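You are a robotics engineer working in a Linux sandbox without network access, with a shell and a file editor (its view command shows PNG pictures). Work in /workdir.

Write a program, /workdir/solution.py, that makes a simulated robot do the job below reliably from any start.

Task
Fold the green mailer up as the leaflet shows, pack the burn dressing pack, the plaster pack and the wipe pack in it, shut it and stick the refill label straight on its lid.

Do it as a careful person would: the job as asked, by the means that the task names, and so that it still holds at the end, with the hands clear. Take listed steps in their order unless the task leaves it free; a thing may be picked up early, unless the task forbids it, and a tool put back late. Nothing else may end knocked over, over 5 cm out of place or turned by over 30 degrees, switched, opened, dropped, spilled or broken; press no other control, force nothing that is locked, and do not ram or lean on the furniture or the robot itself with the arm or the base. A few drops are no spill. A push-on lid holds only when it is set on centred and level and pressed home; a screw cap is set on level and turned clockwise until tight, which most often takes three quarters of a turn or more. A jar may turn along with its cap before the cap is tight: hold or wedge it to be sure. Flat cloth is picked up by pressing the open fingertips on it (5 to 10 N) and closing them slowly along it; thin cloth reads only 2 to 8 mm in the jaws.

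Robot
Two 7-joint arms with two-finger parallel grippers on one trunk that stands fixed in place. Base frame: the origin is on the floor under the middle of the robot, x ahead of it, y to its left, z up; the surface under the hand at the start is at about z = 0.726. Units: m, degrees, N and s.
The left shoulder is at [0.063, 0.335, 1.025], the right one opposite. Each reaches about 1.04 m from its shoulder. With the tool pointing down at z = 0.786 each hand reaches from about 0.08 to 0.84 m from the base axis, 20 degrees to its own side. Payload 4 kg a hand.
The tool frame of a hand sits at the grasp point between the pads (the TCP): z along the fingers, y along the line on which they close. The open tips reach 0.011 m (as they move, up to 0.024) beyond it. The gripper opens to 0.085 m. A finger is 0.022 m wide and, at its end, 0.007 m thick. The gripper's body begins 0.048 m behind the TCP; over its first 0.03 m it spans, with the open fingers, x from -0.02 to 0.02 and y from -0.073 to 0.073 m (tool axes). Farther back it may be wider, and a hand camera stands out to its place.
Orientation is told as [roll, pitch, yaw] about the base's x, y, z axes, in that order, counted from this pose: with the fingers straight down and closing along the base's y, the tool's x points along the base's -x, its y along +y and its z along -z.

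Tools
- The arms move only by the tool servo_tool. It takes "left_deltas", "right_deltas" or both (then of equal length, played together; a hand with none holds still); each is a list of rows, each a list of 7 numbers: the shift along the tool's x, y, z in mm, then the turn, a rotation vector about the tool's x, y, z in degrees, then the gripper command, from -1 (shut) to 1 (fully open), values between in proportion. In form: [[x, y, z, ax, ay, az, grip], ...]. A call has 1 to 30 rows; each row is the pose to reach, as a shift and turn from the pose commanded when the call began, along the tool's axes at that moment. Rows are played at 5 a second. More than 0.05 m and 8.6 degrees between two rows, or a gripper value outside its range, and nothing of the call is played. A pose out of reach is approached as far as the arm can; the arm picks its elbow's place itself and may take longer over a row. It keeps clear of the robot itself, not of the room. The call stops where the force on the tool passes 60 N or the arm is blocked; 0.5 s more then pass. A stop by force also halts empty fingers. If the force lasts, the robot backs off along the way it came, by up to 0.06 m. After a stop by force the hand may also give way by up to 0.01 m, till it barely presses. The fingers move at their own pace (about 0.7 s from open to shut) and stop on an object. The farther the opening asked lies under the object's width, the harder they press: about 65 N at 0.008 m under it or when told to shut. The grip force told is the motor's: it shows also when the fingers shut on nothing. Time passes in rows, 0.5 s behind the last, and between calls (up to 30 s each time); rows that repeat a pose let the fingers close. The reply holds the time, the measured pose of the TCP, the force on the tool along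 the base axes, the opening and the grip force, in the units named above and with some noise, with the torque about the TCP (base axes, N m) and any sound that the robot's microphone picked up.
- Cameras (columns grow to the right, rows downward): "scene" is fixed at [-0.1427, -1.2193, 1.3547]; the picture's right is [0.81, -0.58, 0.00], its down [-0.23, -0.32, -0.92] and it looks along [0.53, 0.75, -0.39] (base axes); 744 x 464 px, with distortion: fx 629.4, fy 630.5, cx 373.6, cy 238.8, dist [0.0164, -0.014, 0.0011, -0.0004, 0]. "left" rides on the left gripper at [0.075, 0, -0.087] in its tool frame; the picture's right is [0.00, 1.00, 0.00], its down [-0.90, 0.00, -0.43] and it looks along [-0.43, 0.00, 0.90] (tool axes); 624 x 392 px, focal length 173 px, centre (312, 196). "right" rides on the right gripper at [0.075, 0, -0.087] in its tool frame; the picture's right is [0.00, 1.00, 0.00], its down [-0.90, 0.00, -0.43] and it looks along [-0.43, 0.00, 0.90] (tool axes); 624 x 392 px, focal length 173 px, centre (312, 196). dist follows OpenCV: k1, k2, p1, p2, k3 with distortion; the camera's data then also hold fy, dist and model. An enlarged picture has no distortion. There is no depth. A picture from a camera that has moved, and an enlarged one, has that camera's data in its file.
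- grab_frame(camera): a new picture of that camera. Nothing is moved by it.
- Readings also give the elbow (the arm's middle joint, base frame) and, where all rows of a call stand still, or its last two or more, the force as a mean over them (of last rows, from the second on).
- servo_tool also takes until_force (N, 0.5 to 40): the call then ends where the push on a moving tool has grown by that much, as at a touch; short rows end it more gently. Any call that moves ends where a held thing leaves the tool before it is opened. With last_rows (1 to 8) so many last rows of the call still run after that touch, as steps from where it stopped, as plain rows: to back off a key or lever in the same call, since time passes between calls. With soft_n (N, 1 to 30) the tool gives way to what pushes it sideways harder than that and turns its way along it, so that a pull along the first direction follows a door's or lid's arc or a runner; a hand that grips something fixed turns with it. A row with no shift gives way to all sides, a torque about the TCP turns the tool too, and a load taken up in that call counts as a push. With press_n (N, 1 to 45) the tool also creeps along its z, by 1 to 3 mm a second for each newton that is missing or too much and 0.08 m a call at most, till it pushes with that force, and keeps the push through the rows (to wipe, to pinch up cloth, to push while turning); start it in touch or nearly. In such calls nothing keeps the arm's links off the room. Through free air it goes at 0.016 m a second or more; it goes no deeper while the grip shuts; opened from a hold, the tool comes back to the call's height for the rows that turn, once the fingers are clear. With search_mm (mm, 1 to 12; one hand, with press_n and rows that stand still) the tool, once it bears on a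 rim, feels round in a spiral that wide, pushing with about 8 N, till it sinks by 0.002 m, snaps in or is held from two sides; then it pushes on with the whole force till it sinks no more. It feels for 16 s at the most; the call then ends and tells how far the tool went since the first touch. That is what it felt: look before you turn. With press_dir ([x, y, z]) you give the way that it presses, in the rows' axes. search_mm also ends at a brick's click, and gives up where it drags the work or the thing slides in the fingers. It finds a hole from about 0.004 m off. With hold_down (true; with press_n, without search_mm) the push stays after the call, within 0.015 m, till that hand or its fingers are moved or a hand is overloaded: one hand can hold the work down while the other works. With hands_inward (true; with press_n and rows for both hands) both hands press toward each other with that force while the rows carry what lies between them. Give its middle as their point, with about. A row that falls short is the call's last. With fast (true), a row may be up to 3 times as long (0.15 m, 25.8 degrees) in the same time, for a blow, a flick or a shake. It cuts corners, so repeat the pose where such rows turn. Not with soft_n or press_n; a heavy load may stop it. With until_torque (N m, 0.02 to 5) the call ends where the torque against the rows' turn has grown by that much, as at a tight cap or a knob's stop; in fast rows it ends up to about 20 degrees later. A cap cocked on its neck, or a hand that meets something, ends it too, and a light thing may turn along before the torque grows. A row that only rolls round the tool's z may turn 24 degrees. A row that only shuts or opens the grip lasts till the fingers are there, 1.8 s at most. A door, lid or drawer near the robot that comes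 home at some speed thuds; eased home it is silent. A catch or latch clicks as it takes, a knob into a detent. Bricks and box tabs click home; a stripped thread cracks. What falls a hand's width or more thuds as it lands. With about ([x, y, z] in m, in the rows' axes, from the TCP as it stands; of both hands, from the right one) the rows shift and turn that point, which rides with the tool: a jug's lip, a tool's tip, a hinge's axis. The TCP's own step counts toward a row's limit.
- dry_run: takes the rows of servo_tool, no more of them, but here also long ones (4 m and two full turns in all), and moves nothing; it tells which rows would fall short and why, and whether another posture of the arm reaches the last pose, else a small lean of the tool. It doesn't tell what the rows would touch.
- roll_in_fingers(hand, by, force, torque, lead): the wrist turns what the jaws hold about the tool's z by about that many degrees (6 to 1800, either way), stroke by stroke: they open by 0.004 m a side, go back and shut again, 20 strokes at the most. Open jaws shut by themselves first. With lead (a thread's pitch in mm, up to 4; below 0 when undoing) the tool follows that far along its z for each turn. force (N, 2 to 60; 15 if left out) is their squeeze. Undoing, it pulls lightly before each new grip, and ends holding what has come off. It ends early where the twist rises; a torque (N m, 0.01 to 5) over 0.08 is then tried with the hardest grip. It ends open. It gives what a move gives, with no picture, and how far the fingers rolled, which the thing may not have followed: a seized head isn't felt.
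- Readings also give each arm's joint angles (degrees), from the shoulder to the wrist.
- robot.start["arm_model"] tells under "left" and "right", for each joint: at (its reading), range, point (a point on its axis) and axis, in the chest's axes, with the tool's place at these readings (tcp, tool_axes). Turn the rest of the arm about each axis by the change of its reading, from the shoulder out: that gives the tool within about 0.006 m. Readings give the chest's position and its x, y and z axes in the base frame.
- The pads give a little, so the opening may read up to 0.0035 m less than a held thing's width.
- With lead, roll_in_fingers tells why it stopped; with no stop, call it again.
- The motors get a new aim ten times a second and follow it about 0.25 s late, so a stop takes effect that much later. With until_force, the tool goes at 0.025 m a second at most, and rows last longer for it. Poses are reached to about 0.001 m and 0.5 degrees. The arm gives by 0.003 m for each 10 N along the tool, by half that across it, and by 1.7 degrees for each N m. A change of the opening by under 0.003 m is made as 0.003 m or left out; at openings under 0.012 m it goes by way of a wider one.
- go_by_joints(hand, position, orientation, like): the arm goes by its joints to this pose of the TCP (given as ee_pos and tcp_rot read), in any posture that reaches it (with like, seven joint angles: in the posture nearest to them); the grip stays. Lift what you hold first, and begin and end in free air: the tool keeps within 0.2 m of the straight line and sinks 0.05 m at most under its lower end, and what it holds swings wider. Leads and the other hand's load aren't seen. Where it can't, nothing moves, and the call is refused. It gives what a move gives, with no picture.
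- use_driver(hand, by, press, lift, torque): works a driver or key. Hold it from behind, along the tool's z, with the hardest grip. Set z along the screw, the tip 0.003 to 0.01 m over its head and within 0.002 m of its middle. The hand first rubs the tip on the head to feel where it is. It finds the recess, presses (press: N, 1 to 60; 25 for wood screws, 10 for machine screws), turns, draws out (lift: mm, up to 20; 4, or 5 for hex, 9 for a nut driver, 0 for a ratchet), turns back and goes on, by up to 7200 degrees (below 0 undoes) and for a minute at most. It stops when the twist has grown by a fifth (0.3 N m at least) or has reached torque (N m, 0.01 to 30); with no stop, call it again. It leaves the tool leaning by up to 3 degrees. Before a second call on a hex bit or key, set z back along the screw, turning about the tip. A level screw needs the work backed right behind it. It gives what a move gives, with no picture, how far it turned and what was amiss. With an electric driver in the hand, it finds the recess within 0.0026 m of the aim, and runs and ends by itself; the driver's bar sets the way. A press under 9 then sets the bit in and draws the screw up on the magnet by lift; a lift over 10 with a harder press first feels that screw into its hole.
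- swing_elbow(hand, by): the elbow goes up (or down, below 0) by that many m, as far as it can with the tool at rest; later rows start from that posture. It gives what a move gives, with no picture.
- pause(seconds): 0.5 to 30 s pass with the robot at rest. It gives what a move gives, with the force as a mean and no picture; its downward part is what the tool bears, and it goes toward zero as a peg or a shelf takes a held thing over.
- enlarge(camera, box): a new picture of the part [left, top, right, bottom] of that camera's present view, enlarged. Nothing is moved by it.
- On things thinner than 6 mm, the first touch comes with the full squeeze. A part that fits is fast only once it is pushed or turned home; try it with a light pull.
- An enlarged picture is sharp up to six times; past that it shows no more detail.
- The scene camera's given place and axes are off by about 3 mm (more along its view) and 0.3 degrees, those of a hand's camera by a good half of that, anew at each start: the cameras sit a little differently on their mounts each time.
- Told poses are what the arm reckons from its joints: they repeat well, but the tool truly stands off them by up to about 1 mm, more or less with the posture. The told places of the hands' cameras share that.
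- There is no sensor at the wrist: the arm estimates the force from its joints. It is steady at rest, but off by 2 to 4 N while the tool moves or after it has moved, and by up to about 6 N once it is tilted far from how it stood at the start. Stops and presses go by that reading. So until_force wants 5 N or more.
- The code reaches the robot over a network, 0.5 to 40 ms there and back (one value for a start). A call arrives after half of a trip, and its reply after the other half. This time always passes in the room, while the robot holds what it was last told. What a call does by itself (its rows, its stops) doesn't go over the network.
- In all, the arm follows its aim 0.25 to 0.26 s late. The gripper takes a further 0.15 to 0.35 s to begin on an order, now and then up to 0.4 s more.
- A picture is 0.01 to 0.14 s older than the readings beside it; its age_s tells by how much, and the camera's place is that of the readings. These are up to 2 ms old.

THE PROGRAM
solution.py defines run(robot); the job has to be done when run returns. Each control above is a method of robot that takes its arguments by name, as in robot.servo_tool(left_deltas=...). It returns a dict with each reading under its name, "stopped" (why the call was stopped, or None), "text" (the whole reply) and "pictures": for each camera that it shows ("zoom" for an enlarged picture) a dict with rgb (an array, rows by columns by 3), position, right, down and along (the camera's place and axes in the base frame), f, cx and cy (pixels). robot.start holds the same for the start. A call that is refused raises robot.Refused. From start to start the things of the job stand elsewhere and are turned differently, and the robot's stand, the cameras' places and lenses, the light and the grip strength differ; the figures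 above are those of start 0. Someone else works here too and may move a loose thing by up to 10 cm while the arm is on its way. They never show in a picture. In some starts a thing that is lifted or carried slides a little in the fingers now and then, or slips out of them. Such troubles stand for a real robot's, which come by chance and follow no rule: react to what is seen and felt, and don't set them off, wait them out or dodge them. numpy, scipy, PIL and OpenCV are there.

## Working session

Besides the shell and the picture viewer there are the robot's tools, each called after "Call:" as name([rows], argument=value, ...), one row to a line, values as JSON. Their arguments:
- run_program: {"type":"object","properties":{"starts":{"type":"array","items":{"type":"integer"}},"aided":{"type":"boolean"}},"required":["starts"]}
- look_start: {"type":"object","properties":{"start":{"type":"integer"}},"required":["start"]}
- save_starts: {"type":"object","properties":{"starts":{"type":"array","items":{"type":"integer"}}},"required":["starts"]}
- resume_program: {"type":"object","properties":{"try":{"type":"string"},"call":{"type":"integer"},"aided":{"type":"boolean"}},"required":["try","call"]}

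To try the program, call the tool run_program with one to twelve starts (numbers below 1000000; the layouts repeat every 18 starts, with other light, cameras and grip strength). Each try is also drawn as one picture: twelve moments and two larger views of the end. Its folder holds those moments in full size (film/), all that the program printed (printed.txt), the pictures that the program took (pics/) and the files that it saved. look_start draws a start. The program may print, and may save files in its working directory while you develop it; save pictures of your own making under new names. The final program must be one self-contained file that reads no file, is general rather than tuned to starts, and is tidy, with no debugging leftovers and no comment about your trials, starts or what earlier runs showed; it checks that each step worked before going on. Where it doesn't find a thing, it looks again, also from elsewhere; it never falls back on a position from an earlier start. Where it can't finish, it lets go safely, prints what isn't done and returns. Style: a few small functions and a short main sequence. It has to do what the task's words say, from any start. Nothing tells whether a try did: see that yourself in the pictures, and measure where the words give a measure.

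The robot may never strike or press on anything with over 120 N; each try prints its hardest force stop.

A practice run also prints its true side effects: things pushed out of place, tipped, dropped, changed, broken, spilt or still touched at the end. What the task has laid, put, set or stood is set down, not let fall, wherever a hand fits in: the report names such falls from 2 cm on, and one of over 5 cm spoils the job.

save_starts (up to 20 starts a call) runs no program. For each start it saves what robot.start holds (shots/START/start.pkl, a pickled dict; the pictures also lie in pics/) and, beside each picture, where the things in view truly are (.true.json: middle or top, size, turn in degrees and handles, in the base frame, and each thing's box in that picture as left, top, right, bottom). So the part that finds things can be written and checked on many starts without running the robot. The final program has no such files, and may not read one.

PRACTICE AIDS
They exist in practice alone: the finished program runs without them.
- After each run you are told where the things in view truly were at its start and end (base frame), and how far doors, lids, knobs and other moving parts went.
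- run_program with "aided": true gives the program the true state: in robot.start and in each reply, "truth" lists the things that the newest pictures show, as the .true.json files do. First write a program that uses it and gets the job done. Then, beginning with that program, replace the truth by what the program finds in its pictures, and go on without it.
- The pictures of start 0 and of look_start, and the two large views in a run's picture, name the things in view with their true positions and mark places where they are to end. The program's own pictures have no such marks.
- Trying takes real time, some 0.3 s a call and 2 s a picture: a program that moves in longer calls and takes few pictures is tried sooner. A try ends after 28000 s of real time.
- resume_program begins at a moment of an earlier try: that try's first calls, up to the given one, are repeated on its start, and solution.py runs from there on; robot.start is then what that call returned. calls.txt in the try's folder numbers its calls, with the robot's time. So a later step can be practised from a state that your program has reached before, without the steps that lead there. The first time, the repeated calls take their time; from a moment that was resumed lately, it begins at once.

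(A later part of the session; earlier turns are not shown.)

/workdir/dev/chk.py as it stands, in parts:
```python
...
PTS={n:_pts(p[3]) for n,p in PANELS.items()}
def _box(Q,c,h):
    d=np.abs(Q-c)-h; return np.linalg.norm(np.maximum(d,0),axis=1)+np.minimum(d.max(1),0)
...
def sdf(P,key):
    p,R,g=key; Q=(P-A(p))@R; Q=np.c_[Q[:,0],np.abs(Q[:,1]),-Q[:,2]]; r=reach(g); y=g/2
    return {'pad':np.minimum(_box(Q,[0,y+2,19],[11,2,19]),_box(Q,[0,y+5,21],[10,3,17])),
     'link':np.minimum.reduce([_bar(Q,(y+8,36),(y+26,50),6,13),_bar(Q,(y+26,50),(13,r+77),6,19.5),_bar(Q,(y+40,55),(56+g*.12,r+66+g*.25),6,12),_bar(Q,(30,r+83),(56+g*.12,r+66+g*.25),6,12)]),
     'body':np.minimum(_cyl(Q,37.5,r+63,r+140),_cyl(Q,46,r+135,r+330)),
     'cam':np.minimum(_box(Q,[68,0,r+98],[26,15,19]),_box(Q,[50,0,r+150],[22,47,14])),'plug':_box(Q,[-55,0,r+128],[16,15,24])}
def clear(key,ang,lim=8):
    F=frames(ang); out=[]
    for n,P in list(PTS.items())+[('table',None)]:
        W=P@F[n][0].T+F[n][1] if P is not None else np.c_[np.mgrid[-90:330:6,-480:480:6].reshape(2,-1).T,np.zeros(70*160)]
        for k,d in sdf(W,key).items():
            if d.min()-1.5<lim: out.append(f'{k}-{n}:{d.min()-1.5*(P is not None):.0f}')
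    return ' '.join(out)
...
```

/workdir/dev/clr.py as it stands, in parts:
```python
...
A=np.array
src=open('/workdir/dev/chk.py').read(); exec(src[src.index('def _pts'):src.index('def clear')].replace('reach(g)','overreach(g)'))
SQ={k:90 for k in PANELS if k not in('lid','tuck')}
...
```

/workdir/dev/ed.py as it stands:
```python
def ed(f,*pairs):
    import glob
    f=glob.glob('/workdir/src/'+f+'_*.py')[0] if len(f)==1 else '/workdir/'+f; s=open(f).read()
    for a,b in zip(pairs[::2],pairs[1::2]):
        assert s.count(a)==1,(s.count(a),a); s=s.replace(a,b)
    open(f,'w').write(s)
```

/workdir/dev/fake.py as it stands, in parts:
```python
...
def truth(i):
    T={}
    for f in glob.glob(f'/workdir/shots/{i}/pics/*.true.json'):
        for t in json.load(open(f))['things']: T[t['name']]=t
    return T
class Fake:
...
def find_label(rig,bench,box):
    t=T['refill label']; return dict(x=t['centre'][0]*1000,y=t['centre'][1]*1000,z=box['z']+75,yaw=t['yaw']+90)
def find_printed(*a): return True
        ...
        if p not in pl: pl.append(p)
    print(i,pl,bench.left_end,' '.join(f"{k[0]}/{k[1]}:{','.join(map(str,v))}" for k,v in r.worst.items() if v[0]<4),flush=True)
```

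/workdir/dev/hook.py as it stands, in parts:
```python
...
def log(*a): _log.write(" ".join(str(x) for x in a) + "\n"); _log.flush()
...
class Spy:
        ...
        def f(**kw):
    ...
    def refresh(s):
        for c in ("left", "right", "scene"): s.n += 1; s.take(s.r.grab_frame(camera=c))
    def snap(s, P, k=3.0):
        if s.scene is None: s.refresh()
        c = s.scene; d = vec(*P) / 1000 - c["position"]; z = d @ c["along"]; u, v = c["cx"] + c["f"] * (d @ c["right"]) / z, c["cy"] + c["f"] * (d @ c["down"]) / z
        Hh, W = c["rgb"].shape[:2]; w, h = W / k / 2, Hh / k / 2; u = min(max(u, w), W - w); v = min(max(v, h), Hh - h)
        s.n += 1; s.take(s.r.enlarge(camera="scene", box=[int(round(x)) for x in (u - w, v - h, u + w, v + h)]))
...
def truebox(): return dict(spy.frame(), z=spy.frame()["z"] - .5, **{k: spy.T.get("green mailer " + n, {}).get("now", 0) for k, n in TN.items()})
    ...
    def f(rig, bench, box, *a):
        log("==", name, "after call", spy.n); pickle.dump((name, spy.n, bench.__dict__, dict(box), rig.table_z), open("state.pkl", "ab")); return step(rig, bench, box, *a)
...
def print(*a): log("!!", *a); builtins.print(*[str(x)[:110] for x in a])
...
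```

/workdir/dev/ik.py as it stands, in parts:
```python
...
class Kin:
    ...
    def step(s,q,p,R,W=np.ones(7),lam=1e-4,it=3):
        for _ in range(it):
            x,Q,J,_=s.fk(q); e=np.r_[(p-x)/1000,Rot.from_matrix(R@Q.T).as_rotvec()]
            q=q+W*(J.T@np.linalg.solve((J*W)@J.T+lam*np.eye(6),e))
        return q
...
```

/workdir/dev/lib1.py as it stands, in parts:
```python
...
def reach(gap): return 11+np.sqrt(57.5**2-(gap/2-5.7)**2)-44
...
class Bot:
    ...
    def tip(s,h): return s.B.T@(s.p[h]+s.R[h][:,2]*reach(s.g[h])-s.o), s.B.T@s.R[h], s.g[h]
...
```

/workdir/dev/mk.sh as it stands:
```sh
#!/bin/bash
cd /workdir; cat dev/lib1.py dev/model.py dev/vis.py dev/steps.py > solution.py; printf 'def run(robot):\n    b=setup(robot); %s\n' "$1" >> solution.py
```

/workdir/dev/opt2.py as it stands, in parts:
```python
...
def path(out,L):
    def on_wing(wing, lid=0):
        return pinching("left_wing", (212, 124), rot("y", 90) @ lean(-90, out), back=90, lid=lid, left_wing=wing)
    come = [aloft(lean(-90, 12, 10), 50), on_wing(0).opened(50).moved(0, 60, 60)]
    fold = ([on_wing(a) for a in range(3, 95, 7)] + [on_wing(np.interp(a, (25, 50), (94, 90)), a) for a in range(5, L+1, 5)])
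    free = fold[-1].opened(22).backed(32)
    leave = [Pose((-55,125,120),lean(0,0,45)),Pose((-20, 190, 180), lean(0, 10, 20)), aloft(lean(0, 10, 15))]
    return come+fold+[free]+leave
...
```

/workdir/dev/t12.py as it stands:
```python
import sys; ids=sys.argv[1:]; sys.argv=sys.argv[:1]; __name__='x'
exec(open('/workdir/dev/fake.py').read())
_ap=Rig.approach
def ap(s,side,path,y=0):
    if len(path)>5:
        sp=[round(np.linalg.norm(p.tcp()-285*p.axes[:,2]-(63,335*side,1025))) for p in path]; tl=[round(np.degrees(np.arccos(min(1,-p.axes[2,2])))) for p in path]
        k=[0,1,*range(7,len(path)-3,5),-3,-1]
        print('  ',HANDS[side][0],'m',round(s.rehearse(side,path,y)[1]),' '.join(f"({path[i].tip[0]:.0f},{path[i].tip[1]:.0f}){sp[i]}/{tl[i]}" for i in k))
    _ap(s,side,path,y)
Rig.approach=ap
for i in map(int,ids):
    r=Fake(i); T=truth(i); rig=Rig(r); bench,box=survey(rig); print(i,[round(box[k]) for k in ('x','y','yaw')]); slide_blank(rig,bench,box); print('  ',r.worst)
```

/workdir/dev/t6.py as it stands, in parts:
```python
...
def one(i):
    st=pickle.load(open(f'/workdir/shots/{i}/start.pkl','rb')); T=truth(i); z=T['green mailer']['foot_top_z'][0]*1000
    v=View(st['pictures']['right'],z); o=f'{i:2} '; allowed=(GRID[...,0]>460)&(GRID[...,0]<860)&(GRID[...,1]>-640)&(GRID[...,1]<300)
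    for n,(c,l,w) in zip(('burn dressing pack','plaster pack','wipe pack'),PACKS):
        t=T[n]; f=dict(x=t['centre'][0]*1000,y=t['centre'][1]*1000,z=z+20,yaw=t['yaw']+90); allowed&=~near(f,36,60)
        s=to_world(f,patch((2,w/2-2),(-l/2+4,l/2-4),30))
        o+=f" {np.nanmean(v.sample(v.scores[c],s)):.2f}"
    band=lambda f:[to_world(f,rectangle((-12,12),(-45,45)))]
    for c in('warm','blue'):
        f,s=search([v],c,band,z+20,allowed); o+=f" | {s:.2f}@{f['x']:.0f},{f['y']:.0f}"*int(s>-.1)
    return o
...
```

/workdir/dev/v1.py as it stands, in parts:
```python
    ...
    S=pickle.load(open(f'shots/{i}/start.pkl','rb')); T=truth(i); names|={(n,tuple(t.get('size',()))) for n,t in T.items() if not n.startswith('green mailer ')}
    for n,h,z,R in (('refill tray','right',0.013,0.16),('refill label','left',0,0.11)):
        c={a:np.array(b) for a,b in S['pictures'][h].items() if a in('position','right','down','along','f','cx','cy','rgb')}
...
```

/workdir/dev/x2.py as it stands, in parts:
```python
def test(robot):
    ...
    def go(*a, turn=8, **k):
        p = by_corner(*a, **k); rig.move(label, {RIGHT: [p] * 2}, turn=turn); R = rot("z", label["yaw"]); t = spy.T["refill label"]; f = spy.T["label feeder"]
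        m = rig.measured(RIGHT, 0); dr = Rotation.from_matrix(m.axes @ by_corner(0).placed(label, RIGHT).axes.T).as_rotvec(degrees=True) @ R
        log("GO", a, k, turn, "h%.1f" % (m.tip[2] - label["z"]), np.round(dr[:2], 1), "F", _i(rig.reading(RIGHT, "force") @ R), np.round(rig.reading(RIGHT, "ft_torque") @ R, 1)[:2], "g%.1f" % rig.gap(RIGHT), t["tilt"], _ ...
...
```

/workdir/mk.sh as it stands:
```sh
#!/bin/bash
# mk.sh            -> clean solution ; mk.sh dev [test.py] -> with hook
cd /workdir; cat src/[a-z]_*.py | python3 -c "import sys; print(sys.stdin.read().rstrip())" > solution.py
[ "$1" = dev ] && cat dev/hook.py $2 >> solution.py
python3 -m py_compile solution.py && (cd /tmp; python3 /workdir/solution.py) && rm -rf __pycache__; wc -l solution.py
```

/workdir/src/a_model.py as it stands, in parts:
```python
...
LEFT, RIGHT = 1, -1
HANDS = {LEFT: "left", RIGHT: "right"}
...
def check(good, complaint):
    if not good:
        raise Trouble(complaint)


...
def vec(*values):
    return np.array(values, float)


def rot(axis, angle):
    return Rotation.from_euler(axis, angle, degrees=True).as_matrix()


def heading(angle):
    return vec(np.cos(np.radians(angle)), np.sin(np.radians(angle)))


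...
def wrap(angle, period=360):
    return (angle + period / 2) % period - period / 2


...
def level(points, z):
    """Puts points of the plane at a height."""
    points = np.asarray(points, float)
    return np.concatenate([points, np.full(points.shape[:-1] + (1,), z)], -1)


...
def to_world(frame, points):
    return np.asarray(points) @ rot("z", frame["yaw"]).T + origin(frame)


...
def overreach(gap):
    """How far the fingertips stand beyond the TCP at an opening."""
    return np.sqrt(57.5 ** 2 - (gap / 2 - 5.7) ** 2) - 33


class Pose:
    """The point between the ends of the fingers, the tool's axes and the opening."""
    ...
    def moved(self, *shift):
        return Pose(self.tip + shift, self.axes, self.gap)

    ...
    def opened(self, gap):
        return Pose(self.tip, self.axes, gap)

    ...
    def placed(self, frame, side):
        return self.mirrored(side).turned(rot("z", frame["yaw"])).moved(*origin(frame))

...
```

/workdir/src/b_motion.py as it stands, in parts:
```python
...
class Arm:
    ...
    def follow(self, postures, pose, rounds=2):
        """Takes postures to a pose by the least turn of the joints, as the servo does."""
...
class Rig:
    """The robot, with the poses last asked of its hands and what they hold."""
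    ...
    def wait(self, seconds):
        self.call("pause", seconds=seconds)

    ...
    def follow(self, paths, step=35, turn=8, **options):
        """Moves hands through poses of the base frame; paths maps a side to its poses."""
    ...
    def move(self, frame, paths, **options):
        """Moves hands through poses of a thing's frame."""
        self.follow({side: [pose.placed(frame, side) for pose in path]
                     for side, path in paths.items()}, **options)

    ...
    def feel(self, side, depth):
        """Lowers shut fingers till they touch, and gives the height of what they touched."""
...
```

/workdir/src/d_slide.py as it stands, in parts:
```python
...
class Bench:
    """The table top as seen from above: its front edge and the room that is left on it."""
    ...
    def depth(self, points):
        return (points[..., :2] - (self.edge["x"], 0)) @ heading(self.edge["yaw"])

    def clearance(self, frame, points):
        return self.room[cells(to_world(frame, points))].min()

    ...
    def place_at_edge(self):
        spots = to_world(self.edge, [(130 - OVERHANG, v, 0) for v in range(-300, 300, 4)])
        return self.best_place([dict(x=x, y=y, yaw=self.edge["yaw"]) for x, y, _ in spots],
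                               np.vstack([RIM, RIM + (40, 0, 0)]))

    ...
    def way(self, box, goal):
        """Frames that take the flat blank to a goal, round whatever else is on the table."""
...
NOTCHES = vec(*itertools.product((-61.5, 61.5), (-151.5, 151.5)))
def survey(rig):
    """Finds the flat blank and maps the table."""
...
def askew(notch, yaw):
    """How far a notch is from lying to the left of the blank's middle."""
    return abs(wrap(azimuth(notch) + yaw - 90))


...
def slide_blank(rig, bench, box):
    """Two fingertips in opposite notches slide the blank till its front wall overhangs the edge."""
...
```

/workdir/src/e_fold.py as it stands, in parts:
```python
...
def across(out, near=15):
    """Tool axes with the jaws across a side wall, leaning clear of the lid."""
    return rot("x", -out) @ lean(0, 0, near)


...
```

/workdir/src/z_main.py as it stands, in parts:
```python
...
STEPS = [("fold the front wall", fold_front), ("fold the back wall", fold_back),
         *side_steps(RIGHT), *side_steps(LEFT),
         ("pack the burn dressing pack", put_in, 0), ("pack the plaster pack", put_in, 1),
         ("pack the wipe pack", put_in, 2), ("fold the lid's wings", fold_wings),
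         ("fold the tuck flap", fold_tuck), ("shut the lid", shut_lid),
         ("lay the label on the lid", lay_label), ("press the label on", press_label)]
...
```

```bash
cd /workdir && cat > dev/t13.py <<'E'
"""offline: least distance of the hands from feeder, label, tray, per step"""
import sys; ids=[a for a in sys.argv[1:] if a.isdigit()]; ALL='all' in sys.argv; sys.argv=sys.argv[:1]; __name__='x'
exec(open('/workdir/dev/fake.py').read())
A=np.array
_s=open('/workdir/dev/chk.py').read(); exec(_s[_s.index('def _box'):_s.index('def clear')].replace('reach(g)','overreach(g)'))
def cloud(t):
    a,b,_=vec(*t['size'])*500; z0,z1=vec(*t['foot_top_z'])*1000
    P=[(x,y,z) for x in np.linspace(-a,a,25) for y in np.linspace(-b,b,25) for z in np.linspace(z0,z1,int((z1-z0)/8)+2) if z==z1 and (abs(x)>a-6 or abs(y)>b-6) or abs(x)==a or abs(y)==b]
    return A(P)@rot('z',t['yaw']).T+(t['centre'][0]*1000,t['centre'][1]*1000,0)
_set=Fake.set
def st(s,h,p,R,g):
    _set(s,h,p,R,g)
    for n,P in C.items():
        if np.linalg.norm(P.mean(0)-p)>400: continue
        for k,d in sdf(P,(p+R[:,2]*overreach(g),R,g)).items():
            if d.min()<D.get((s.step,h[0],n),(99,))[0]: D[s.step,h[0],n]=(round(d.min()),k)
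Fake.set=st
for i in map(int,ids):
    r=Fake(i); T=truth(i); C={n.split()[-1]:cloud(T[n]) for n in ('label feeder','refill label','refill tray')}; D={}
    rig=Rig(r); bench,box=survey(rig); r.step='slide'; slide_blank(rig,bench,box)
    for name,step,*a in STEPS[:-2] if ALL else STEPS[:1]:
        r.step=step.__name__+''.join(map(str,a)); step(rig,bench,box,*a)
    print(i,' '.join(f"{'/'.join(k)}:{v[0]}{v[1]}" for k,v in D.items() if v[0]<20 and not k[0].startswith('put_in')),'|',' '.join(f"{k[0]}/{k[1]}:{','.join(map(str,v))}" for k,v in r.worst.items() if v[0]<4 and k[0]=='slide'),flush=True)
E
nproc; seq 0 17 | timeout 550 xargs -P 4 -n 1 python3 dev/t13.py all | sort -n; cat src/f_packs.py
```

```text
2
0 slide/l/feeder:-6link slide/l/label:13body fold_tuck/l/feeder:6cam fold_tuck/l/label:5cam | 
4 slide/l/feeder:7link slide/l/label:15link fold_tuck/l/feeder:8cam fold_tuck/l/label:7cam | 
5 slide/l/feeder:15link raise_side1/l/feeder:4link raise_side1/l/label:13link roll_side1/l/feeder:14link | 
11 fold_back/r/tray:5plug | 
13 fold_back/r/tray:14plug fold_ears-1/r/tray:17link raise_side1/l/feeder:11link | 

# ---------------------------------------------------------------- packing

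PACKS = (("warm", 96, 52), ("warm", 88, 50), ("blue", 82, 54))
PACK_HEIGHT, TRAY_FLOOR = 16, 4


def see_pack(rig, box, number, allowed):
    """A pack's frame, with u along it, so that the wrist leans neither outward nor to the box, or None."""
    colour, length, width = PACKS[number]
    band = find_printed(rig, RIGHT, colour, length, width / 2, box["z"] + TRAY_FLOOR + PACK_HEIGHT,
                        allowed & ~near(box, 75, 110))
    if band:
        x, y, _ = to_world(band, (-width / 4, 0, 0))
        outward = azimuth((x, y) - SHOULDERS[RIGHT][:2]) + 25 * (box["y"] - y < 300)
        return {**band, "x": x, "y": y, "z": box["z"] + TRAY_FLOOR,
                "yaw": outward + wrap(band["yaw"] + 90 - outward, 180)}


def find_pack(rig, bench, box, number):
    """Of two packs in warm colours, the redder is the burn dressing."""
    alike = sum(other[0] == PACKS[number][0] for other in PACKS[number:])
    for y, x in np.roll([(-400, 520), (-280, 600), (-520, 480), (-150, 450)], -rig.retries, 0):
        overview(rig, RIGHT, y, x)
        allowed, found = (abs(bench.depth(GRID) - 240) < 240) & (GRID[..., 1] < box["y"] + 100), []
        while len(found) < alike and (pack := see_pack(rig, box, number, allowed)):
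            found.append(pack)
            allowed &= ~near(pack, 60, 36)
        if len(found) == alike:
            return max(found, key=lambda pack: pack["hue"])
    return None


def grip_lightly(rig, side, width):
    """Shuts the jaws a little farther each time, till they just hold a light carton."""
    for gap in np.arange(width - 0.2, width - 4, -0.4):
        rig.jaws(side, gap + 7)
        rig.jaws(side, gap)
        if rig.reading(side, "grasp_force") > 2.2:
            rig.holding[side] = gap - 5
            return gap
    raise Trouble("the jaws missed the pack")


def stack(rig, box, pack, number):
    """The right hand takes a pack and stacks it in the middle of the box."""
    def at(u, v, h, gap=74):
        return Pose((u, v, h + 11 + abs(stretch) / 3), lean(0, stretch, 22), gap)

    floor, aside = CARD + PACK_HEIGHT * number, to_frame(pack, SHOULDERS[RIGHT])[1]
    stretch = np.interp(aside, (-730, -680, 680, 730), (6, 0, 0, -6))
    bring = [(-45, 190, 84), (-45, 0, 84), (1, 0, 80)]
    for _ in range(3):
        path = ([at(0, 0, h).placed(pack, RIGHT) for h in (130, 0, 84)]
                + [at(*spot).placed(box, RIGHT) for spot in (*bring, (1, 0, floor))])
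        rig.approach(RIGHT, path)
        rig.move(pack, {RIGHT: [at(-20 - 12 * rig.retries, 0, 80)]})
        before, pack = pack, see_pack(rig, box, number, near(pack, 70, 45))
        check(pack, "the pack is no longer there")
        if apart(pack, before) < 12:
            break
    rig.move(pack, {RIGHT: [at(0, 0, 25)]})
    rig.move(pack, {RIGHT: [at(0, 0, 0)]}, until_force=8)
    gap = grip_lightly(rig, RIGHT, PACKS[number][2])
    rig.move(pack, {RIGHT: [at(0, 0, 84, gap)]}, step=15)
    rig.move(box, {RIGHT: [at(*bring[0], gap)]}, step=25)
    look(rig, box)
    rig.move(box, {RIGHT: [at(*spot, gap) for spot in bring]}, step=25)
    rig.move(box, {RIGHT: [at(1, 0, floor + 6, gap)]}, until_force=8)
    rig.move(box, {RIGHT: [at(1, 0, floor - 2, gap)]}, step=4)
    rig.holding.clear()
    rig.jaws(RIGHT, gap + 14)
    rig.move(box, {RIGHT: [at(1, 0, 90, gap + 14)]}, step=20)


def put_in(rig, bench, box, number):
    """Packs a pack that lies outside the box, and looks whether it is inside."""
    colour, length, width = PACKS[number]
    above, beside = (Pose(tip, lean(0, 0, 22), 66) for tip in ((-30, 0, 140), (-45, 230, 210)))
    centre_box(rig, bench, box)
    if pack := find_pack(rig, bench, box, number):
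        stack(rig, box, pack, number)
    rig.move(box, {RIGHT: [above.moved(0, 15 * rig.retries, 0)]})
    inside = find_printed(rig, RIGHT, colour, length, width / 2,
                          box["z"] + CARD + PACK_HEIGHT * (number + 1), near(box, 65, 95))
    rig.move(box, {RIGHT: [beside]})
    check(inside, "the pack is not in the box")
Traceback (most recent call last):
  File "/workdir/dev/t13.py", line 19, in <module>
    r=Fake(i); T=truth(i); C={n.split()[-1]:cloud(T[n]) for n in ('label feeder','refill label','refill tray')}; D={}
                                                  ~^^^
KeyError: 'label feeder'
Traceback (most recent call last):
  File "/workdir/dev/t13.py", line 19, in <module>
    r=Fake(i); T=truth(i); C={n.split()[-1]:cloud(T[n]) for n in ('label feeder','refill label','refill tray')}; D={}
                                                  ~^^^
KeyError: 'label feeder'
Traceback (most recent call last):
  File "/workdir/dev/t13.py", line 19, in <module>
    r=Fake(i); T=truth(i); C={n.split()[-1]:cloud(T[n]) for n in ('label feeder','refill label','refill tray')}; D={}
                                                  ~^^^
KeyError: 'label feeder'
Traceback (most recent call last):
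  File "/workdir/dev/t13.py", line 19, in <module>
    r=Fake(i); T=truth(i); C={n.split()[-1]:cloud(T[n]) for n in ('label feeder','refill label','refill tray')}; D={}
                                                  ~^^^
KeyError: 'label feeder'
Traceback (most recent call last):
  File "/workdir/dev/t13.py", line 19, in <module>
    r=Fake(i); T=truth(i); C={n.split()[-1]:cloud(T[n]) for n in ('label feeder','refill label','refill tray')}; D={}
                                                  ~^^^
KeyError: 'refill tray'
Traceback (most recent call last):
  File "/workdir/dev/t13.py", line 19, in <module>
    r=Fake(i); T=truth(i); C={n.split()[-1]:cloud(T[n]) for n in ('label feeder','refill label','refill tray')}; D={}
                                                  ~^^^
KeyError: 'refill tray'
Traceback (most recent call last):
  File "/workdir/dev/t13.py", line 19, in <module>
    r=Fake(i); T=truth(i); C={n.split()[-1]:cloud(T[n]) for n in ('label feeder','refill label','refill tray')}; D={}
                                                  ~^^^
KeyError: 'label feeder'
Traceback (most recent call last):
  File "/workdir/dev/t13.py", line 19, in <module>
    r=Fake(i); T=truth(i); C={n.split()[-1]:cloud(T[n]) for n in ('label feeder','refill label','refill tray')}; D={}
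                                                  ~^^^
KeyError: 'label feeder'
Traceback (most recent call last):
  File "/workdir/dev/t13.py", line 19, in <module>
    r=Fake(i); T=truth(i); C={n.split()[-1]:cloud(T[n]) for n in ('label feeder','refill label','refill tray')}; D={}
                                                  ~^^^
KeyError: 'label feeder'
Traceback (most recent call last):
  File "/workdir/dev/t13.py", line 19, in <module>
    r=Fake(i); T=truth(i); C={n.split()[-1]:cloud(T[n]) for n in ('label feeder','refill label','refill tray')}; D={}
                                                  ~^^^
KeyError: 'label feeder'
Traceback (most recent call last):
  File "/workdir/dev/t13.py", line 19, in <module>
    r=Fake(i); T=truth(i); C={n.split()[-1]:cloud(T[n]) for n in ('label feeder','refill label','refill tray')}; D={}
                                                  ~^^^
KeyError: 'refill tray'
Traceback (most recent call last):
  File "/workdir/dev/t13.py", line 19, in <module>
    r=Fake(i); T=truth(i); C={n.split()[-1]:cloud(T[n]) for n in ('label feeder','refill label','refill tray')}; D={}
                                                  ~^^^
KeyError: 'refill tray'
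Traceback (most recent call last):
  File "/workdir/dev/t13.py", line 19, in <module>
    r=Fake(i); T=truth(i); C={n.split()[-1]:cloud(T[n]) for n in ('label feeder','refill label','refill tray')}; D={}
                                                  ~^^^
KeyError: 'label feeder'
```

```bash
cd /workdir && python3 - <<'E'
s=open('dev/t13.py').read()
s=s.replace("r=Fake(i); T=truth(i); C=","""r=Fake(i); T=truth(i); l,b=T['refill label'],T['burn dressing pack']; z=l['foot_top_z'][0]
    T.setdefault('label feeder',dict(centre=vec(*l['centre'][:2])+.037*heading(l['yaw']+90),size=[.12,.118,.075],yaw=l['yaw'],foot_top_z=[z-.075,z]))
    T.setdefault('refill tray',dict(centre=b['centre'],size=[.156,.29,.014],yaw=b['yaw'],foot_top_z=[z-.075,z-.061]))
    C=""")
open('dev/t13.py','w').write(s)
E
seq 0 17 | timeout 570 xargs -P 2 -n 1 python3 dev/t13.py all 2>&1 | sort -n | cut -c1-250
```

```text
0 slide/l/feeder:-6link slide/l/label:13body fold_tuck/l/feeder:6cam fold_tuck/l/label:5cam | 
1 fold_back/r/tray:-2plug raise_side-1/r/tray:18link | 
2 fold_back/r/tray:8plug | 
3 slide/l/feeder:5link slide/l/label:6link fold_back/r/tray:3plug | 
4 slide/l/feeder:7link slide/l/label:15link fold_tuck/l/feeder:8cam fold_tuck/l/label:7cam | 
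5 slide/l/feeder:15link raise_side1/l/feeder:4link raise_side1/l/label:13link roll_side1/l/feeder:14link | 
6 fold_back/r/tray:-1plug raise_side1/l/feeder:5link raise_side1/l/label:10link roll_side1/l/feeder:11link roll_side1/l/label:17link | 
7 slide/l/feeder:7link slide/l/label:16link fold_ears-1/r/tray:13link | 
8 slide/l/feeder:6link slide/l/label:0link raise_side-1/r/tray:17link roll_side-1/r/tray:12link raise_side1/l/label:9link roll_side1/l/label:4link | 
9 slide/l/feeder:10link slide/l/label:18link fold_back/r/tray:2plug raise_side1/l/feeder:7link raise_side1/l/label:2link roll_side1/l/feeder:4link roll_side1/l/label:10link fold_tuck/l/feeder:17cam | 
10 fold_tuck/l/feeder:18cam | 
11 fold_back/r/tray:5plug | 
12 slide/l/feeder:13link fold_ears-1/r/tray:6link | 
13 fold_back/r/tray:14plug fold_ears-1/r/tray:17link raise_side1/l/feeder:11link | 
14 slide/l/label:17link slide/l/feeder:10link fold_ears-1/r/tray:15link raise_side-1/r/tray:18link roll_side-1/r/tray:14link | 
15 slide/l/feeder:16link fold_ears-1/r/tray:19link | 
16  | 
17 slide/l/feeder:9link slide/l/label:17link | 
```

```bash
cd /workdir && cat dev/ed.py && python3 - <<'E'
import sys; sys.path.insert(0,'dev')
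from ed import ed
ed('d','''        count = np.argmax(vec(*angles, 180) > 72)
        return count, -max(angles[:count + 1])
''','''        count, knuckles = np.argmax(vec(*angles, 180) > 72), level([1.5 * notch, -1.5 * notch], 0)
        room = min(bench.clearance({**box, **frame}, knuckles) for frame in way[:count + 1])
        return count, min(room, 20), -max(angles[:count + 1])
''',
'''        for side in sorted(HANDS, key=lambda side: -side * paths[side][0].tip[1]):
''','''        for side in sorted(HANDS, key=lambda side: -np.linalg.norm(
                paths[side][0].tip - rig.aim[-side].tip)):
''',
'''        rig.table_z = box["z"] = np.mean([rig.feel(side, 38) for side in HANDS
                                          if bench.depth(rig.aim[side].tip) > 8])
''','''        rig.table_z = box["z"] = feel_table(rig, bench)
''',
'''def slide_blank(''','''def feel_table(rig, bench):
    """The table's height, as felt by the fingertips that are over it and come down on it."""
    felt = vec(*(rig.feel(side, 38) for side in HANDS if bench.depth(rig.aim[side].tip) > 8))
    check(len(felt) and np.ptp(felt) < 6, "a hand does not get down to the table")
    return felt[felt < felt.min() + 2.2].mean()


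def slide_blank(''')
E
./mk.sh; seq 0 17 | timeout 570 xargs -P 2 -n 1 python3 dev/t13.py 2>&1 | sort -n | cut -c1-250; grep -h "slide_blank/feel" runs/08[0-7]*/log.txt | grep -o '[LR]\[[-0-9,]*\]' | awk -F, '{print substr($1,1,1),$3}' | sort | uniq -c
```

```text
def ed(f,*pairs):
    import glob
    f=glob.glob('/workdir/src/'+f+'_*.py')[0] if len(f)==1 else '/workdir/'+f; s=open(f).read()
    for a,b in zip(pairs[::2],pairs[1::2]):
        assert s.count(a)==1,(s.count(a),a); s=s.replace(a,b)
    open(f,'w').write(s)
1397 solution.py
0  | 
1  | 
2  | 
3 slide/l/feeder:5link slide/l/label:6link | 
4 slide/l/feeder:7link slide/l/label:15link | 
5 slide/l/feeder:15link | 
6  | 
7  | 
8  | 
9  | 
10  | 
11  | 
12 slide/l/feeder:13link | 
13  | 
14 slide/l/label:17link slide/l/feeder:10link | 
15 slide/l/feeder:16link | 
16  | 
17  | 
     12 L -1]
     22 L 0]
      9 L 18]
     22 L 19]
      7 L 1]
      7 L 20]
      1 L 21]
      1 L 23]
      2 L 2]
     17 R -1]
     58 R 0]
      2 R 1]
      4 R 2]
      2 R 3]
```

```bash
cd /workdir && timeout 570 python3 dev/t12.py 0 3 7 8 9 17 4 1 2>&1 | cut -c1-230
```

```text
0 [610, -88, -28]
   r m 18 (457,-197)465/0 (457,-197)417/0 (439,-224)392/0 (439,-224)392/0 (433,-239)382/0 (416,-267)360/0 (412,-273)354/0 (406,-278)348/0 (406,-278)405/0
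   l m 21 (762,21)698/18 (762,21)702/12 (716,-15)698/8 (716,-15)698/8 (670,14)686/0 (606,23)626/0 (591,23)613/0 (596,27)616/0 (596,27)649/0
   {('', 'l'): (34, 'q4', 'w702', 'l[781]'), ('', 'r'): (21, 'q4', 'w348', 'l[789]')}
3 [561, -16, -30]
   r m 22 (550,-203)549/0 (550,-203)505/0 (546,-188)505/0 (546,-188)505/0 (553,-189)511/0 (555,-187)513/0 (559,-193)516/0 (559,-193)559/0
   l m 22 (571,172)575/0 (571,172)533/0 (575,157)542/0 (575,157)542/0 (466,146)445/0 (445,141)429/0 (441,147)423/0 (441,147)474/0
   {('', 'l'): (34, 'q4', 'w423', 'l[789]'), ('', 'r'): (47, 'q6', 'w559', 'l[789]')}
7 [558, 84, 19]
   l m 13 (424,215)431/0 (424,215)381/0 (430,225)383/0 (430,233)381/0 (380,251)328/0 (379,203)343/0 (417,154)397/0 (412,158)391/0 (412,158)440/0
   r m 18 (692,-48)700/4 (692,-48)691/0 (670,-25)682/0 (670,-17)686/0 (591,-24)613/0 (559,-92)553/0 (583,-150)552/0 (589,-154)556/0 (589,-154)592/0
   {('', 'l'): (14, 'q4', 'w312', 'l[788]'), ('', 'r'): (31, 'q6', 'w700', 'l[380]')}
8 [583, 34, 20]
   l m 21 (445,162)472/0 (445,162)420/0 (451,171)421/0 (451,171)421/0 (442,234)393/0 (435,262)379/0 (429,258)375/0 (429,258)433/0
   r m 17 (720,-93)702/6 (720,-93)690/2 (698,-71)688/0 (698,-71)688/0 (643,-49)647/0 (604,-41)616/0 (609,-53)614/0 (609,-53)651/0
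   {('', 'l'): (26, 'q4', 'w375', 'l[789]'), ('', 'r'): (30, 'q4', 'w702', 'l[380]')}
9 [562, -25, -16]
   r m 21 (433,-162)464/0 (433,-162)409/0 (447,-163)421/0 (447,-163)421/0 (428,-189)394/0 (422,-201)384/0 (418,-206)378/0 (418,-206)437/0
   l m 20 (690,111)691/2 (690,111)666/0 (677,96)659/0 (677,96)659/0 (601,112)582/0 (570,113)554/0 (574,118)556/0 (574,118)598/0
   {('', 'l'): (29, 'q6', 'w691', 'l[380]'), ('', 'r'): (25, 'q4', 'w378', 'l[789]')}
17 [572, -19, -26]
   l m 21 (722,94)692/8 (722,94)691/2 (668,89)653/0 (676,89)660/0 (621,109)602/0 (567,116)549/0 (571,120)552/0 (571,120)591/0
   r m 21 (422,-131)464/0 (422,-131)413/0 (396,-126)393/0 (404,-126)400/0 (420,-173)392/0 (417,-197)380/0 (412,-202)374/0 (412,-202)430/0
   {('', 'l'): (36, 'q4', 'w693', 'l[781]'), ('', 'r'): (25, 'q4', 'w374', 'l[789]')}
4 [590, -164, 58]
   r m 19 (688,-324)659/0 (688,-324)625/0 (685,-285)624/0 (725,-277)664/0 (656,-258)598/0 (548,-257)492/0 (456,-267)399/0 (413,-265)356/0 (407,-270)351/0 (407,-270)408/0
   l m 22 (492,-4)586/0 (492,-4)547/0 (496,5)544/0 (536,13)572/0 (572,78)570/0 (577,89)570/0 (594,51)603/0 (592,31)610/0 (597,35)613/0 (597,35)647/0
   {('', 'l'): (38, 'q6', 'w647', 'l[789]'), ('', 'r'): (21, 'q4', 'w351', 'l[789]')}
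1 [689, -56, 150]
   r m 22 (677,-244)656/0 (677,-244)621/0 (666,-213)615/0 (666,-213)615/0 (555,-193)512/0 (497,-165)466/0 (451,-140)434/0 (436,-141)420/0 (436,-141)470/0
   l m 17 (700,131)699/2 (700,131)669/0 (696,132)664/0 (696,132)664/0 (701,121)673/0 (741,80)700/6 (764,8)698/16 (768,-6)705/16 (768,-6)704/22
   r m 18 (763,-169)700/10 (763,-169)699/4 (753,-158)692/4 (753,-158)692/4 (722,-212)671/0 (672,-212)622/0 (588,-204)541/0 (493,-171)460/0 (432,-142)417/0 (427,-146)410/0 (427,-146)461/0
   l m 22 (441,22)534/0 (441,22)490/0 (451,11)505/0 (451,11)505/0 (495,50)518/0 (548,111)534/0 (581,143)553/0 (605,156)570/0 (610,156)576/0 (615,160)579/0 (615,160)616/0
   {('', 'l'): (26, 'q6', 'w699', 'l[380]'), ('', 'r'): (31, 'q4', 'w701', 'l[781]')}
```

```bash
cd /workdir && cat > dev/t14.py <<'E'
import sys; ids=sys.argv[1:]; sys.argv=sys.argv[:1]; __name__='x'
exec(open('/workdir/dev/fake.py').read())
for i in map(int,ids):
    ds=[d for d in sorted(glob.glob('/workdir/runs/0[78]*/state.pkl')) if int(d.split('start')[1].split('/')[0])%18==i]
    for d in ds[-3:]:
        s=pickle.load(open(d,'rb'))
        if s[0]!='fold the front wall': continue
        bench=Bench.__new__(Bench); bench.__dict__.update(s[2]); box=s[3]; box['yaw']=wrap(box['yaw'])
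        way=bench.way(box,bench.place_at_edge()); o=''
        for n in NOTCHES:
            a=[askew(n,f['yaw']) for f in way]; c=np.argmax(vec(*a,180)>72)
            if c: 
                r=[bench.clearance({**box,**f},level([1.5*n],0)) for f in way[:c]]; rr=[bench.clearance({**box,**f},level([-1.5*n],0)) for f in way[:c]]
                o+=f"  n{n[0]:+.0f} c{c}/{len(way)} ask{max(a[:c]):.0f} L start{r[0]:.0f} min{min(r):.0f} R{min(rr):.0f}"
        print(i,d.split('/')[-2],o)
E
python3 dev/t14.py 0 3 4 5 7 8 9 12 15 17
```

```text
0 076_start18   n-62 c25/25 ask16 L start0 min0 R99  n+62 c25/25 ask50 L start168 min52 R224
0 077_start54   n-62 c25/25 ask16 L start0 min0 R104  n+62 c25/25 ask50 L start170 min56 R230
0 087_start126   n-62 c24/24 ask16 L start0 min0 R97  n+62 c24/24 ask50 L start165 min52 R225
3 076_start39   n-62 c20/20 ask15 L start25 min25 R79  n+62 c20/20 ask52 L start166 min56 R118
3 077_start57   n-62 c20/20 ask15 L start20 min20 R76  n+62 c20/20 ask52 L start161 min56 R115
3 087_start129   n-62 c20/20 ask15 L start20 min20 R68  n+62 c20/20 ask52 L start159 min56 R107
4 076_start40   n+62 c31/31 ask36 L start181 min50 R75
4 080_start76   n+62 c31/31 ask36 L start175 min47 R72
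5 080_start77   n-62 c25/25 ask59 L start148 min102 R132  n+62 c25/25 ask17 L start20 min20 R126
5 087_start113   n-62 c25/25 ask59 L start148 min103 R139  n+62 c25/25 ask17 L start27 min24 R129
5 087_start131   n-62 c25/25 ask59 L start145 min102 R129  n+62 c25/25 ask16 L start24 min22 R125
7 077_start61   n-62 c26/26 ask41 L start197 min197 R107  n+62 c26/26 ask18 L start22 min22 R200
7 080_start79   n-62 c26/26 ask41 L start197 min197 R105  n+62 c26/26 ask18 L start22 min22 R200
8 080_start80   n-62 c22/22 ask43 L start231 min226 R64  n+62 c22/22 ask18 L start65 min65 R54
9 070_start27   n-62 c20/20 ask23 L start16 min16 R72  n+62 c20/20 ask39 L start124 min59 R90
9 077_start63   n-62 c20/20 ask22 L start20 min20 R76  n+62 c20/20 ask38 L start124 min56 R99
12 076_start48   n-62 c26/26 ask24 L start111 min111 R68  n+62 c26/26 ask24 L start20 min20 R191
12 077_start66   n-62 c26/26 ask24 L start113 min113 R69  n+62 c26/26 ask24 L start24 min24 R190
15 083_start105   n-62 c23/23 ask21 L start25 min25 R65  n+62 c23/23 ask58 L start158 min88 R227
15 085_start105   n-62 c23/23 ask21 L start22 min22 R62  n+62 c23/23 ask58 L start161 min88 R227
15 087_start123   n-62 c23/23 ask22 L start23 min23 R68  n+62 c23/23 ask58 L start164 min88 R231
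17 076_start35   n-62 c21/21 ask22 L start13 min13 R107  n+62 c21/21 ask49 L start115 min53 R243
17 080_start71   n-62 c21/21 ask22 L start13 min13 R107  n+62 c21/21 ask49 L start117 min53 R241
17 087_start125   n-62 c21/21 ask22 L start16 min16 R104  n+62 c21/21 ask49 L start118 min56 R245
```

```bash
cd /workdir && sed -i 's/return count, min(room, 20), /return count, min(room, 10), /' src/d_slide.py && for s in 113 123 129; do echo $s; awk '/== roll the right/,/== fold the left ears/' runs/087_start$s/log.txt | grep roll_side | tail -9 | cut -c1-170; done
```

```text
113
119 f/roll_side:999 t311 R[-11,-230,68]F[0,3,1]g29.9/0 box[606,1,-1,0] 
120 f/roll_side:1000 t318 R[-13,-97,57]F[1,2,10]g35.1/8 box[607,3,0,0] B=83 F=90 rfe=94 riw=11 row=85 rwt=87
121 f/roll_side:1000 t324 R[-12,-86,25]F[1,2,4]g33.3/1 box[606,1,0,0] B=86 rbe=90 rfe=92 riw=55 row=89 rwt=97
122 f/roll_side:1002 t329 R[-1,-96,17]F[-2,4,-1]g9.1/3 box[607,0,0,1] F=89 low=1 rfe=90 riw=110 row=90 rwt=70
123 f/roll_side:1003 t334 R[1,-96,16]F[0,2,-4]g9.6/3 box[607,-1,-1,1] B=88 F=90 riw=93 rwt=87 >> heard: click, click
124 f/roll_side:1006 t341 R[1,-95,9]F[-8,-2,22]g24.4/0 box[606,1,0,0] riw=90 rwt=89
125 f/roll_side:1006 t344 R[3,-97,17]F[0,0,0]g24.4/0 box[605,1,-1,0] rwt=90
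126 f/roll_side:1007 t348 R[-19,-233,311]F[0,-1,1]g0.0/25 box[606,1,-1,0] 
129 roll_side/leave_front:812 t354 L[-22,228,309]F[0,1,2]g0.0/25 box[606,0,-1,0] 
123
121 f/roll_side:1000 t322 R[-12,-86,24]F[0,1,3]g33.3/0 box[603,5,0,0] B=85 rfe=92 riw=61 row=89 rwt=94
122 f/roll_side:1002 t324 R[1,-96,16]F[-1,3,3]g13.9/6 box[603,3,0,0] F=89 low=1 rbe=90 rfe=90 riw=110 row=90 rwt=70 >> stopped in row 11 (right hand): the held thing left
123 f/roll_side:1002 t326 R[2,-97,14]F[0,0,1]g13.9/3 box[603,2,0,0] riw=102 rwt=79 >> stopped in row 8 (right hand): the held thing left the tool; the commanded pose is n
124 f/roll_side:1002 t328 R[2,-95,16]F[-1,2,-2]g9.5/3 box[603,2,0,1] 
125 f/roll_side:1003 t333 R[1,-94,16]F[1,0,-3]g9.5/2 box[604,1,0,1] B=88 F=90 riw=92 rwt=88 >> heard: click, click
126 f/roll_side:1006 t340 R[3,-95,9]F[-5,-1,21]g24.5/0 box[603,4,0,0] riw=90 rwt=90
127 f/roll_side:1006 t342 R[2,-96,17]F[0,1,1]g24.5/0 box[603,3,0,0] 
128 f/roll_side:1007 t347 R[-19,-231,311]F[0,0,1]g0.0/20 box[603,3,0,0] 
131 roll_side/leave_front:812 t353 L[-22,228,310]F[-1,-2,0]g0.0/20 box[603,3,0,0] 
129
120 f/roll_side:1000 t318 R[-13,-95,55]F[0,-4,7]g34.4/15 box[604,-16,0,0] riw=24 row=87 rwt=86
121 f/roll_side:1000 t324 R[-12,-85,26]F[0,0,2]g31.2/1 box[604,-17,0,0] B=86 rbe=90 rfe=94 riw=54 row=90 rwt=99
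122 f/roll_side:1002 t328 R[1,-95,16]F[0,-1,-2]g9.2/10 box[604,-18,0,1] low=1 rfe=90 riw=103 rwt=77 >> stopped in row 21 (right hand): the held thing left the tool; the c
123 f/roll_side:1002 t330 R[1,-95,17]F[0,-1,-3]g9.6/10 box[604,-18,0,1] 
124 f/roll_side:1003 t334 R[1,-95,15]F[1,-2,-4]g9.6/10 box[604,-19,0,1] B=88 F=89 riw=98 rwt=82 >> heard: click, click
125 f/roll_side:1006 t342 R[1,-94,10]F[-2,-2,18]g23.6/0 box[605,-17,0,0] F=90 riw=90 rwt=90
126 f/roll_side:1006 t345 R[1,-95,16]F[0,-2,-1]g23.6/0 box[604,-18,0,0] riw=89
127 f/roll_side:1007 t349 R[-22,-230,310]F[0,0,-2]g0.0/70 box[604,-18,0,0] 
130 roll_side/leave_front:812 t354 L[-20,231,310]F[0,1,0]g0.0/70 box[605,-19,0,0] 
```

```bash
cd /workdir && cat > dev/x6.py <<'E'

def test(robot):
    rig = Rig(robot); robot.refresh(); box = truebox(); log({k: round(v, 1) for k, v in box.items()}); rig.wait(0.5)
    p = rig.aim[RIGHT]
    for gap in (24, 24, 30, 36):
        rig.follow({RIGHT: [p.opened(gap)] * 2 + [p.opened(gap).moved(0, 0, -22)] * 4}, step=3); robot.refresh(); rig.wait(0.5)
        if gap == 24: spy.snap(to_world(box, (0, -95, 50)), 5)
        rig.follow({RIGHT: [p.opened(gap)]}, step=3)
E
./mk.sh dev dev/x6.py
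```

```text
1487 solution.py
```

Call:
resume_program(try="086_start113", call=129, aided=true)

```text
start 113: the program ran to its end; ended at 392 s after 30 calls; force stops 0; side effects: refill front is still touched; refill right side is still touched; refill right inner is still touched; picture: runs/088_start113/film.png
truly, at the start (base frame, m): green mailer middle [0.598, 0.013, 0.727], turned -53.0 degrees; burn dressing pack middle [0.643, -0.429, 0.737], turned 110.0 degrees; green mailer inside top [0.601, 0.015, 0.728], turned -53.0 degrees; plaster pack middle [0.721, -0.401, 0.737], turned 108.0 degrees; wipe pack middle [0.563, -0.458, 0.737], turned 112.0 degrees; refill label middle [0.471, 0.314, 0.8], turned -77.0 degrees; green mailer left outer wall middle [0.518, 0.119, 0.727], turned to 0.0 degrees (shut 90.0, open 0.0); green mailer left wall top middle [0.496, 0.15, 0.727], turned to 0.0 degrees (shut 90.0, open 0.0); green mailer left inner wall middle [0.473, 0.179, 0.727], turned to 0.0 degrees (shut 90.0, open 0.0); green mailer left back ear middle [0.6, 0.168, 0.727], turned to 0.0 degrees (shut 90.0, open 0.0); green mailer left front ear middle [0.449, 0.054, 0.727], turned to -0.0 degrees (shut 90.0, open 0.0); label feeder middle [0.507, 0.322, 0.763], turned -77.0 degrees; refill tray middle [0.643, -0.429, 0.732], turned 110.0 degrees; green mailer back wall middle [0.675, 0.07, 0.727], turned to -0.0 degrees (shut 90.0, open 0.0); green mailer left lid wing middle [0.683, 0.217, 0.727], turned to 0.0 degrees (shut 90.0, open 0.0); green mailer front wall middle [0.521, -0.045, 0.727], turned to 0.0 degrees (shut 90.0, open 0.0)
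truly, at the end (base frame, m): green mailer middle [0.606, -0.012, 0.731], turned -92.0 degrees; burn dressing pack middle [0.643, -0.429, 0.737], turned 110.0 degrees; green mailer inside top [0.61, -0.012, 0.732], turned -92.0 degrees; plaster pack middle [0.721, -0.401, 0.737], turned 108.0 degrees; wipe pack middle [0.563, -0.458, 0.737], turned 112.0 degrees; refill label middle [0.471, 0.314, 0.8], turned -77.0 degrees; green mailer right inner wall middle [0.603, -0.102, 0.769], turned to 93.4 degrees (shut 90.0, open 0.0); green mailer right outer wall middle [0.603, -0.109, 0.768], turned to 90.4 degrees (shut 90.0, open 0.0); green mailer right front ear middle [0.568, -0.105, 0.767], turned to 90.0 degrees (shut 90.0, open 0.0); green mailer right wall top middle [0.603, -0.104, 0.803], turned to 86.9 degrees (shut 90.0, open 0.0); green mailer right back ear middle [0.638, -0.107, 0.768], turned to 90.0 degrees (shut 90.0, open 0.0); green mailer front wall middle [0.544, -0.009, 0.765], turned to 88.6 degrees (shut 90.0, open 0.0); green mailer left front ear middle [0.547, 0.113, 0.761], turned to -0.3 degrees (shut 90.0, open 0.0); green mailer back wall middle [0.669, -0.013, 0.766], turned to 88.0 degrees (shut 90.0, open 0.0); green mailer left outer wall middle [0.61, 0.121, 0.728], turned to 0.6 degrees (shut 90.0, open 0.0); green mailer right lid wing middle [0.668, -0.123, 0.863], turned to 0.0 degrees (shut 90.0, open 0.0)
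truly, parts that move: green mailer left outer wall turns from 90 (shut) to 0 (open) degrees: 0 at the start, 0 to 2.3 on the way, 0.6 at the end; green mailer left wall top turns from 90 (shut) to 0 (open) degrees: 0 at the start, 0 to 5.1 on the way, 1.1 at the end; green mailer left inner wall turns from 90 (shut) to 0 (open) degrees: 0 at the start, 0 to 4.5 on the way, 1.2 at the end; green mailer left back ear turns from 90 (shut) to 0 (open) degrees: 0 at the start, -13.2 to 0.1 on the way, -12.3 at the end; green mailer left front ear turns from 90 (shut) to 0 (open) degrees: -0 at the start, -10.2 to -0 on the way, -0.3 at the end; green mailer back wall turns from 90 (shut) to 0 (open) degrees: -0 at the start, -0 to 147.7 on the way, 88 at the end; green mailer left lid wing turns from 90 (shut) to 0 (open) degrees: 0 at the start, 0 to 1.3 on the way, 1.2 at the end; green mailer front wall turns from 90 (shut) to 0 (open) degrees: 0 at the start, 0 to 139.8 on the way, 88.6 at the end
```

```bash
cd /workdir && cut -c1-330 runs/088_start113/log.txt; ls runs/088_start113/pics | tail -30 | grep -i zoom
```

```text
{'x': 606.0, 'y': -11.0, 'z': 726.5, 'yaw': -1.0, 'front': 88.5, 'back': 87.9, 'lid': 0, 'tuck': 0, 'left_front_ear': -0.3, 'left_back_ear': 0, 'left_outer': 0.3, 'left_top': 0, 'left_inner': 0, 'left_wing': 0, 'right_front_ear': 90.0, 'right_back_ear': 90.0, 'right_outer': 90.3, 'right_top': 81.7, 'right_inner': 98.6, 'right_wi
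4 run/test:1482 t357 box[606,-11,-1,1] B=88 F=88 rbe=90 rfe=90 riw=99 row=90 rwt=82
5 run/test:1485 t360 R[0,-86,11]F[-8,1,23]g48.1/12 box[606,-9,-1,0] F=89 low=1
9 run/test:1485 t361 box[606,-8,-1,0] riw=97 rwt=83
11 run/test:1487 t363 R[0,-85,18]F[-2,3,-1]g45.5/13 box[606,-11,-2,1] riw=96 rwt=84
12 run/test:1485 t366 R[0,-86,11]F[-10,0,21]g48.1/12 box[606,-9,-1,0] 
16 run/test:1485 t367 box[606,-8,-1,0] riw=95 rwt=85
18 run/test:1487 t370 R[0,-84,18]F[-2,3,0]g45.5/14 box[606,-12,-2,2] rwt=86
19 run/test:1485 t378 R[0,-86,11]F[-8,2,23]g48.1/13 box[606,-9,-1,0] 
23 run/test:1485 t378 box[606,-8,-1,0] riw=94
24 run/test:1487 t381 R[0,-84,18]F[0,2,-1]g45.5/13 box[606,-12,-2,1] 
25 run/test:1485 t388 R[0,-86,11]F[-6,1,21]g47.6/13 box[606,-9,-1,0] 
29 run/test:1485 t390 box[606,-8,-1,0] rwt=87
30 run/test:1487 t392 R[0,-84,18]F[-1,1,0]g45.2/13 box[606,-12,-2,1] riw=93
172_zoom.json
172_zoom.png
179_zoom.json
179_zoom.png
```

View /workdir/runs/088_start113/pics/172_zoom.png

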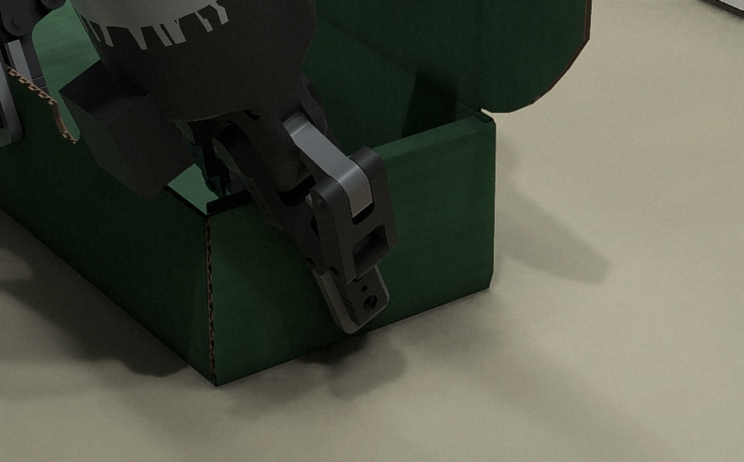

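```bash
cd /workdir && ls runs/088_start113/pics | grep right.png | tail -3
```

```text
176_right.png
183_right.png
189_right.png
```

```bash
cd /workdir && cat > dev/x6.py <<'E'

def test(robot):
    def jaw(v, h, out, gap, near=15):
        middle = vec(1.7 * near - 37.5, v, h) + across(out)[:, 1] * gap / 2
        return Pose(middle, across(out, near), gap)
    rig = Rig(robot); robot.refresh(); box = truebox(); rig.wait(0.5)
    off = rig.aim[RIGHT].tip - jaw(100, 20, 11, 33).placed(box, RIGHT).tip; log("off", off.round(1))
    box.update(x=box["x"] + off[0], y=box["y"] + off[1])
    for row in ((100, 13, 0, 36), (103, 13, -7, 36), (103, 15, -7, 12), (103, 15, -7, 12), (99.5, 17, 0, 8.5)):
        rig.move(box, {RIGHT: [jaw(*row, 23)] * 5}, step=7, turn=4)
E
./mk.sh dev dev/x6.py
```

```text
1489 solution.py
```

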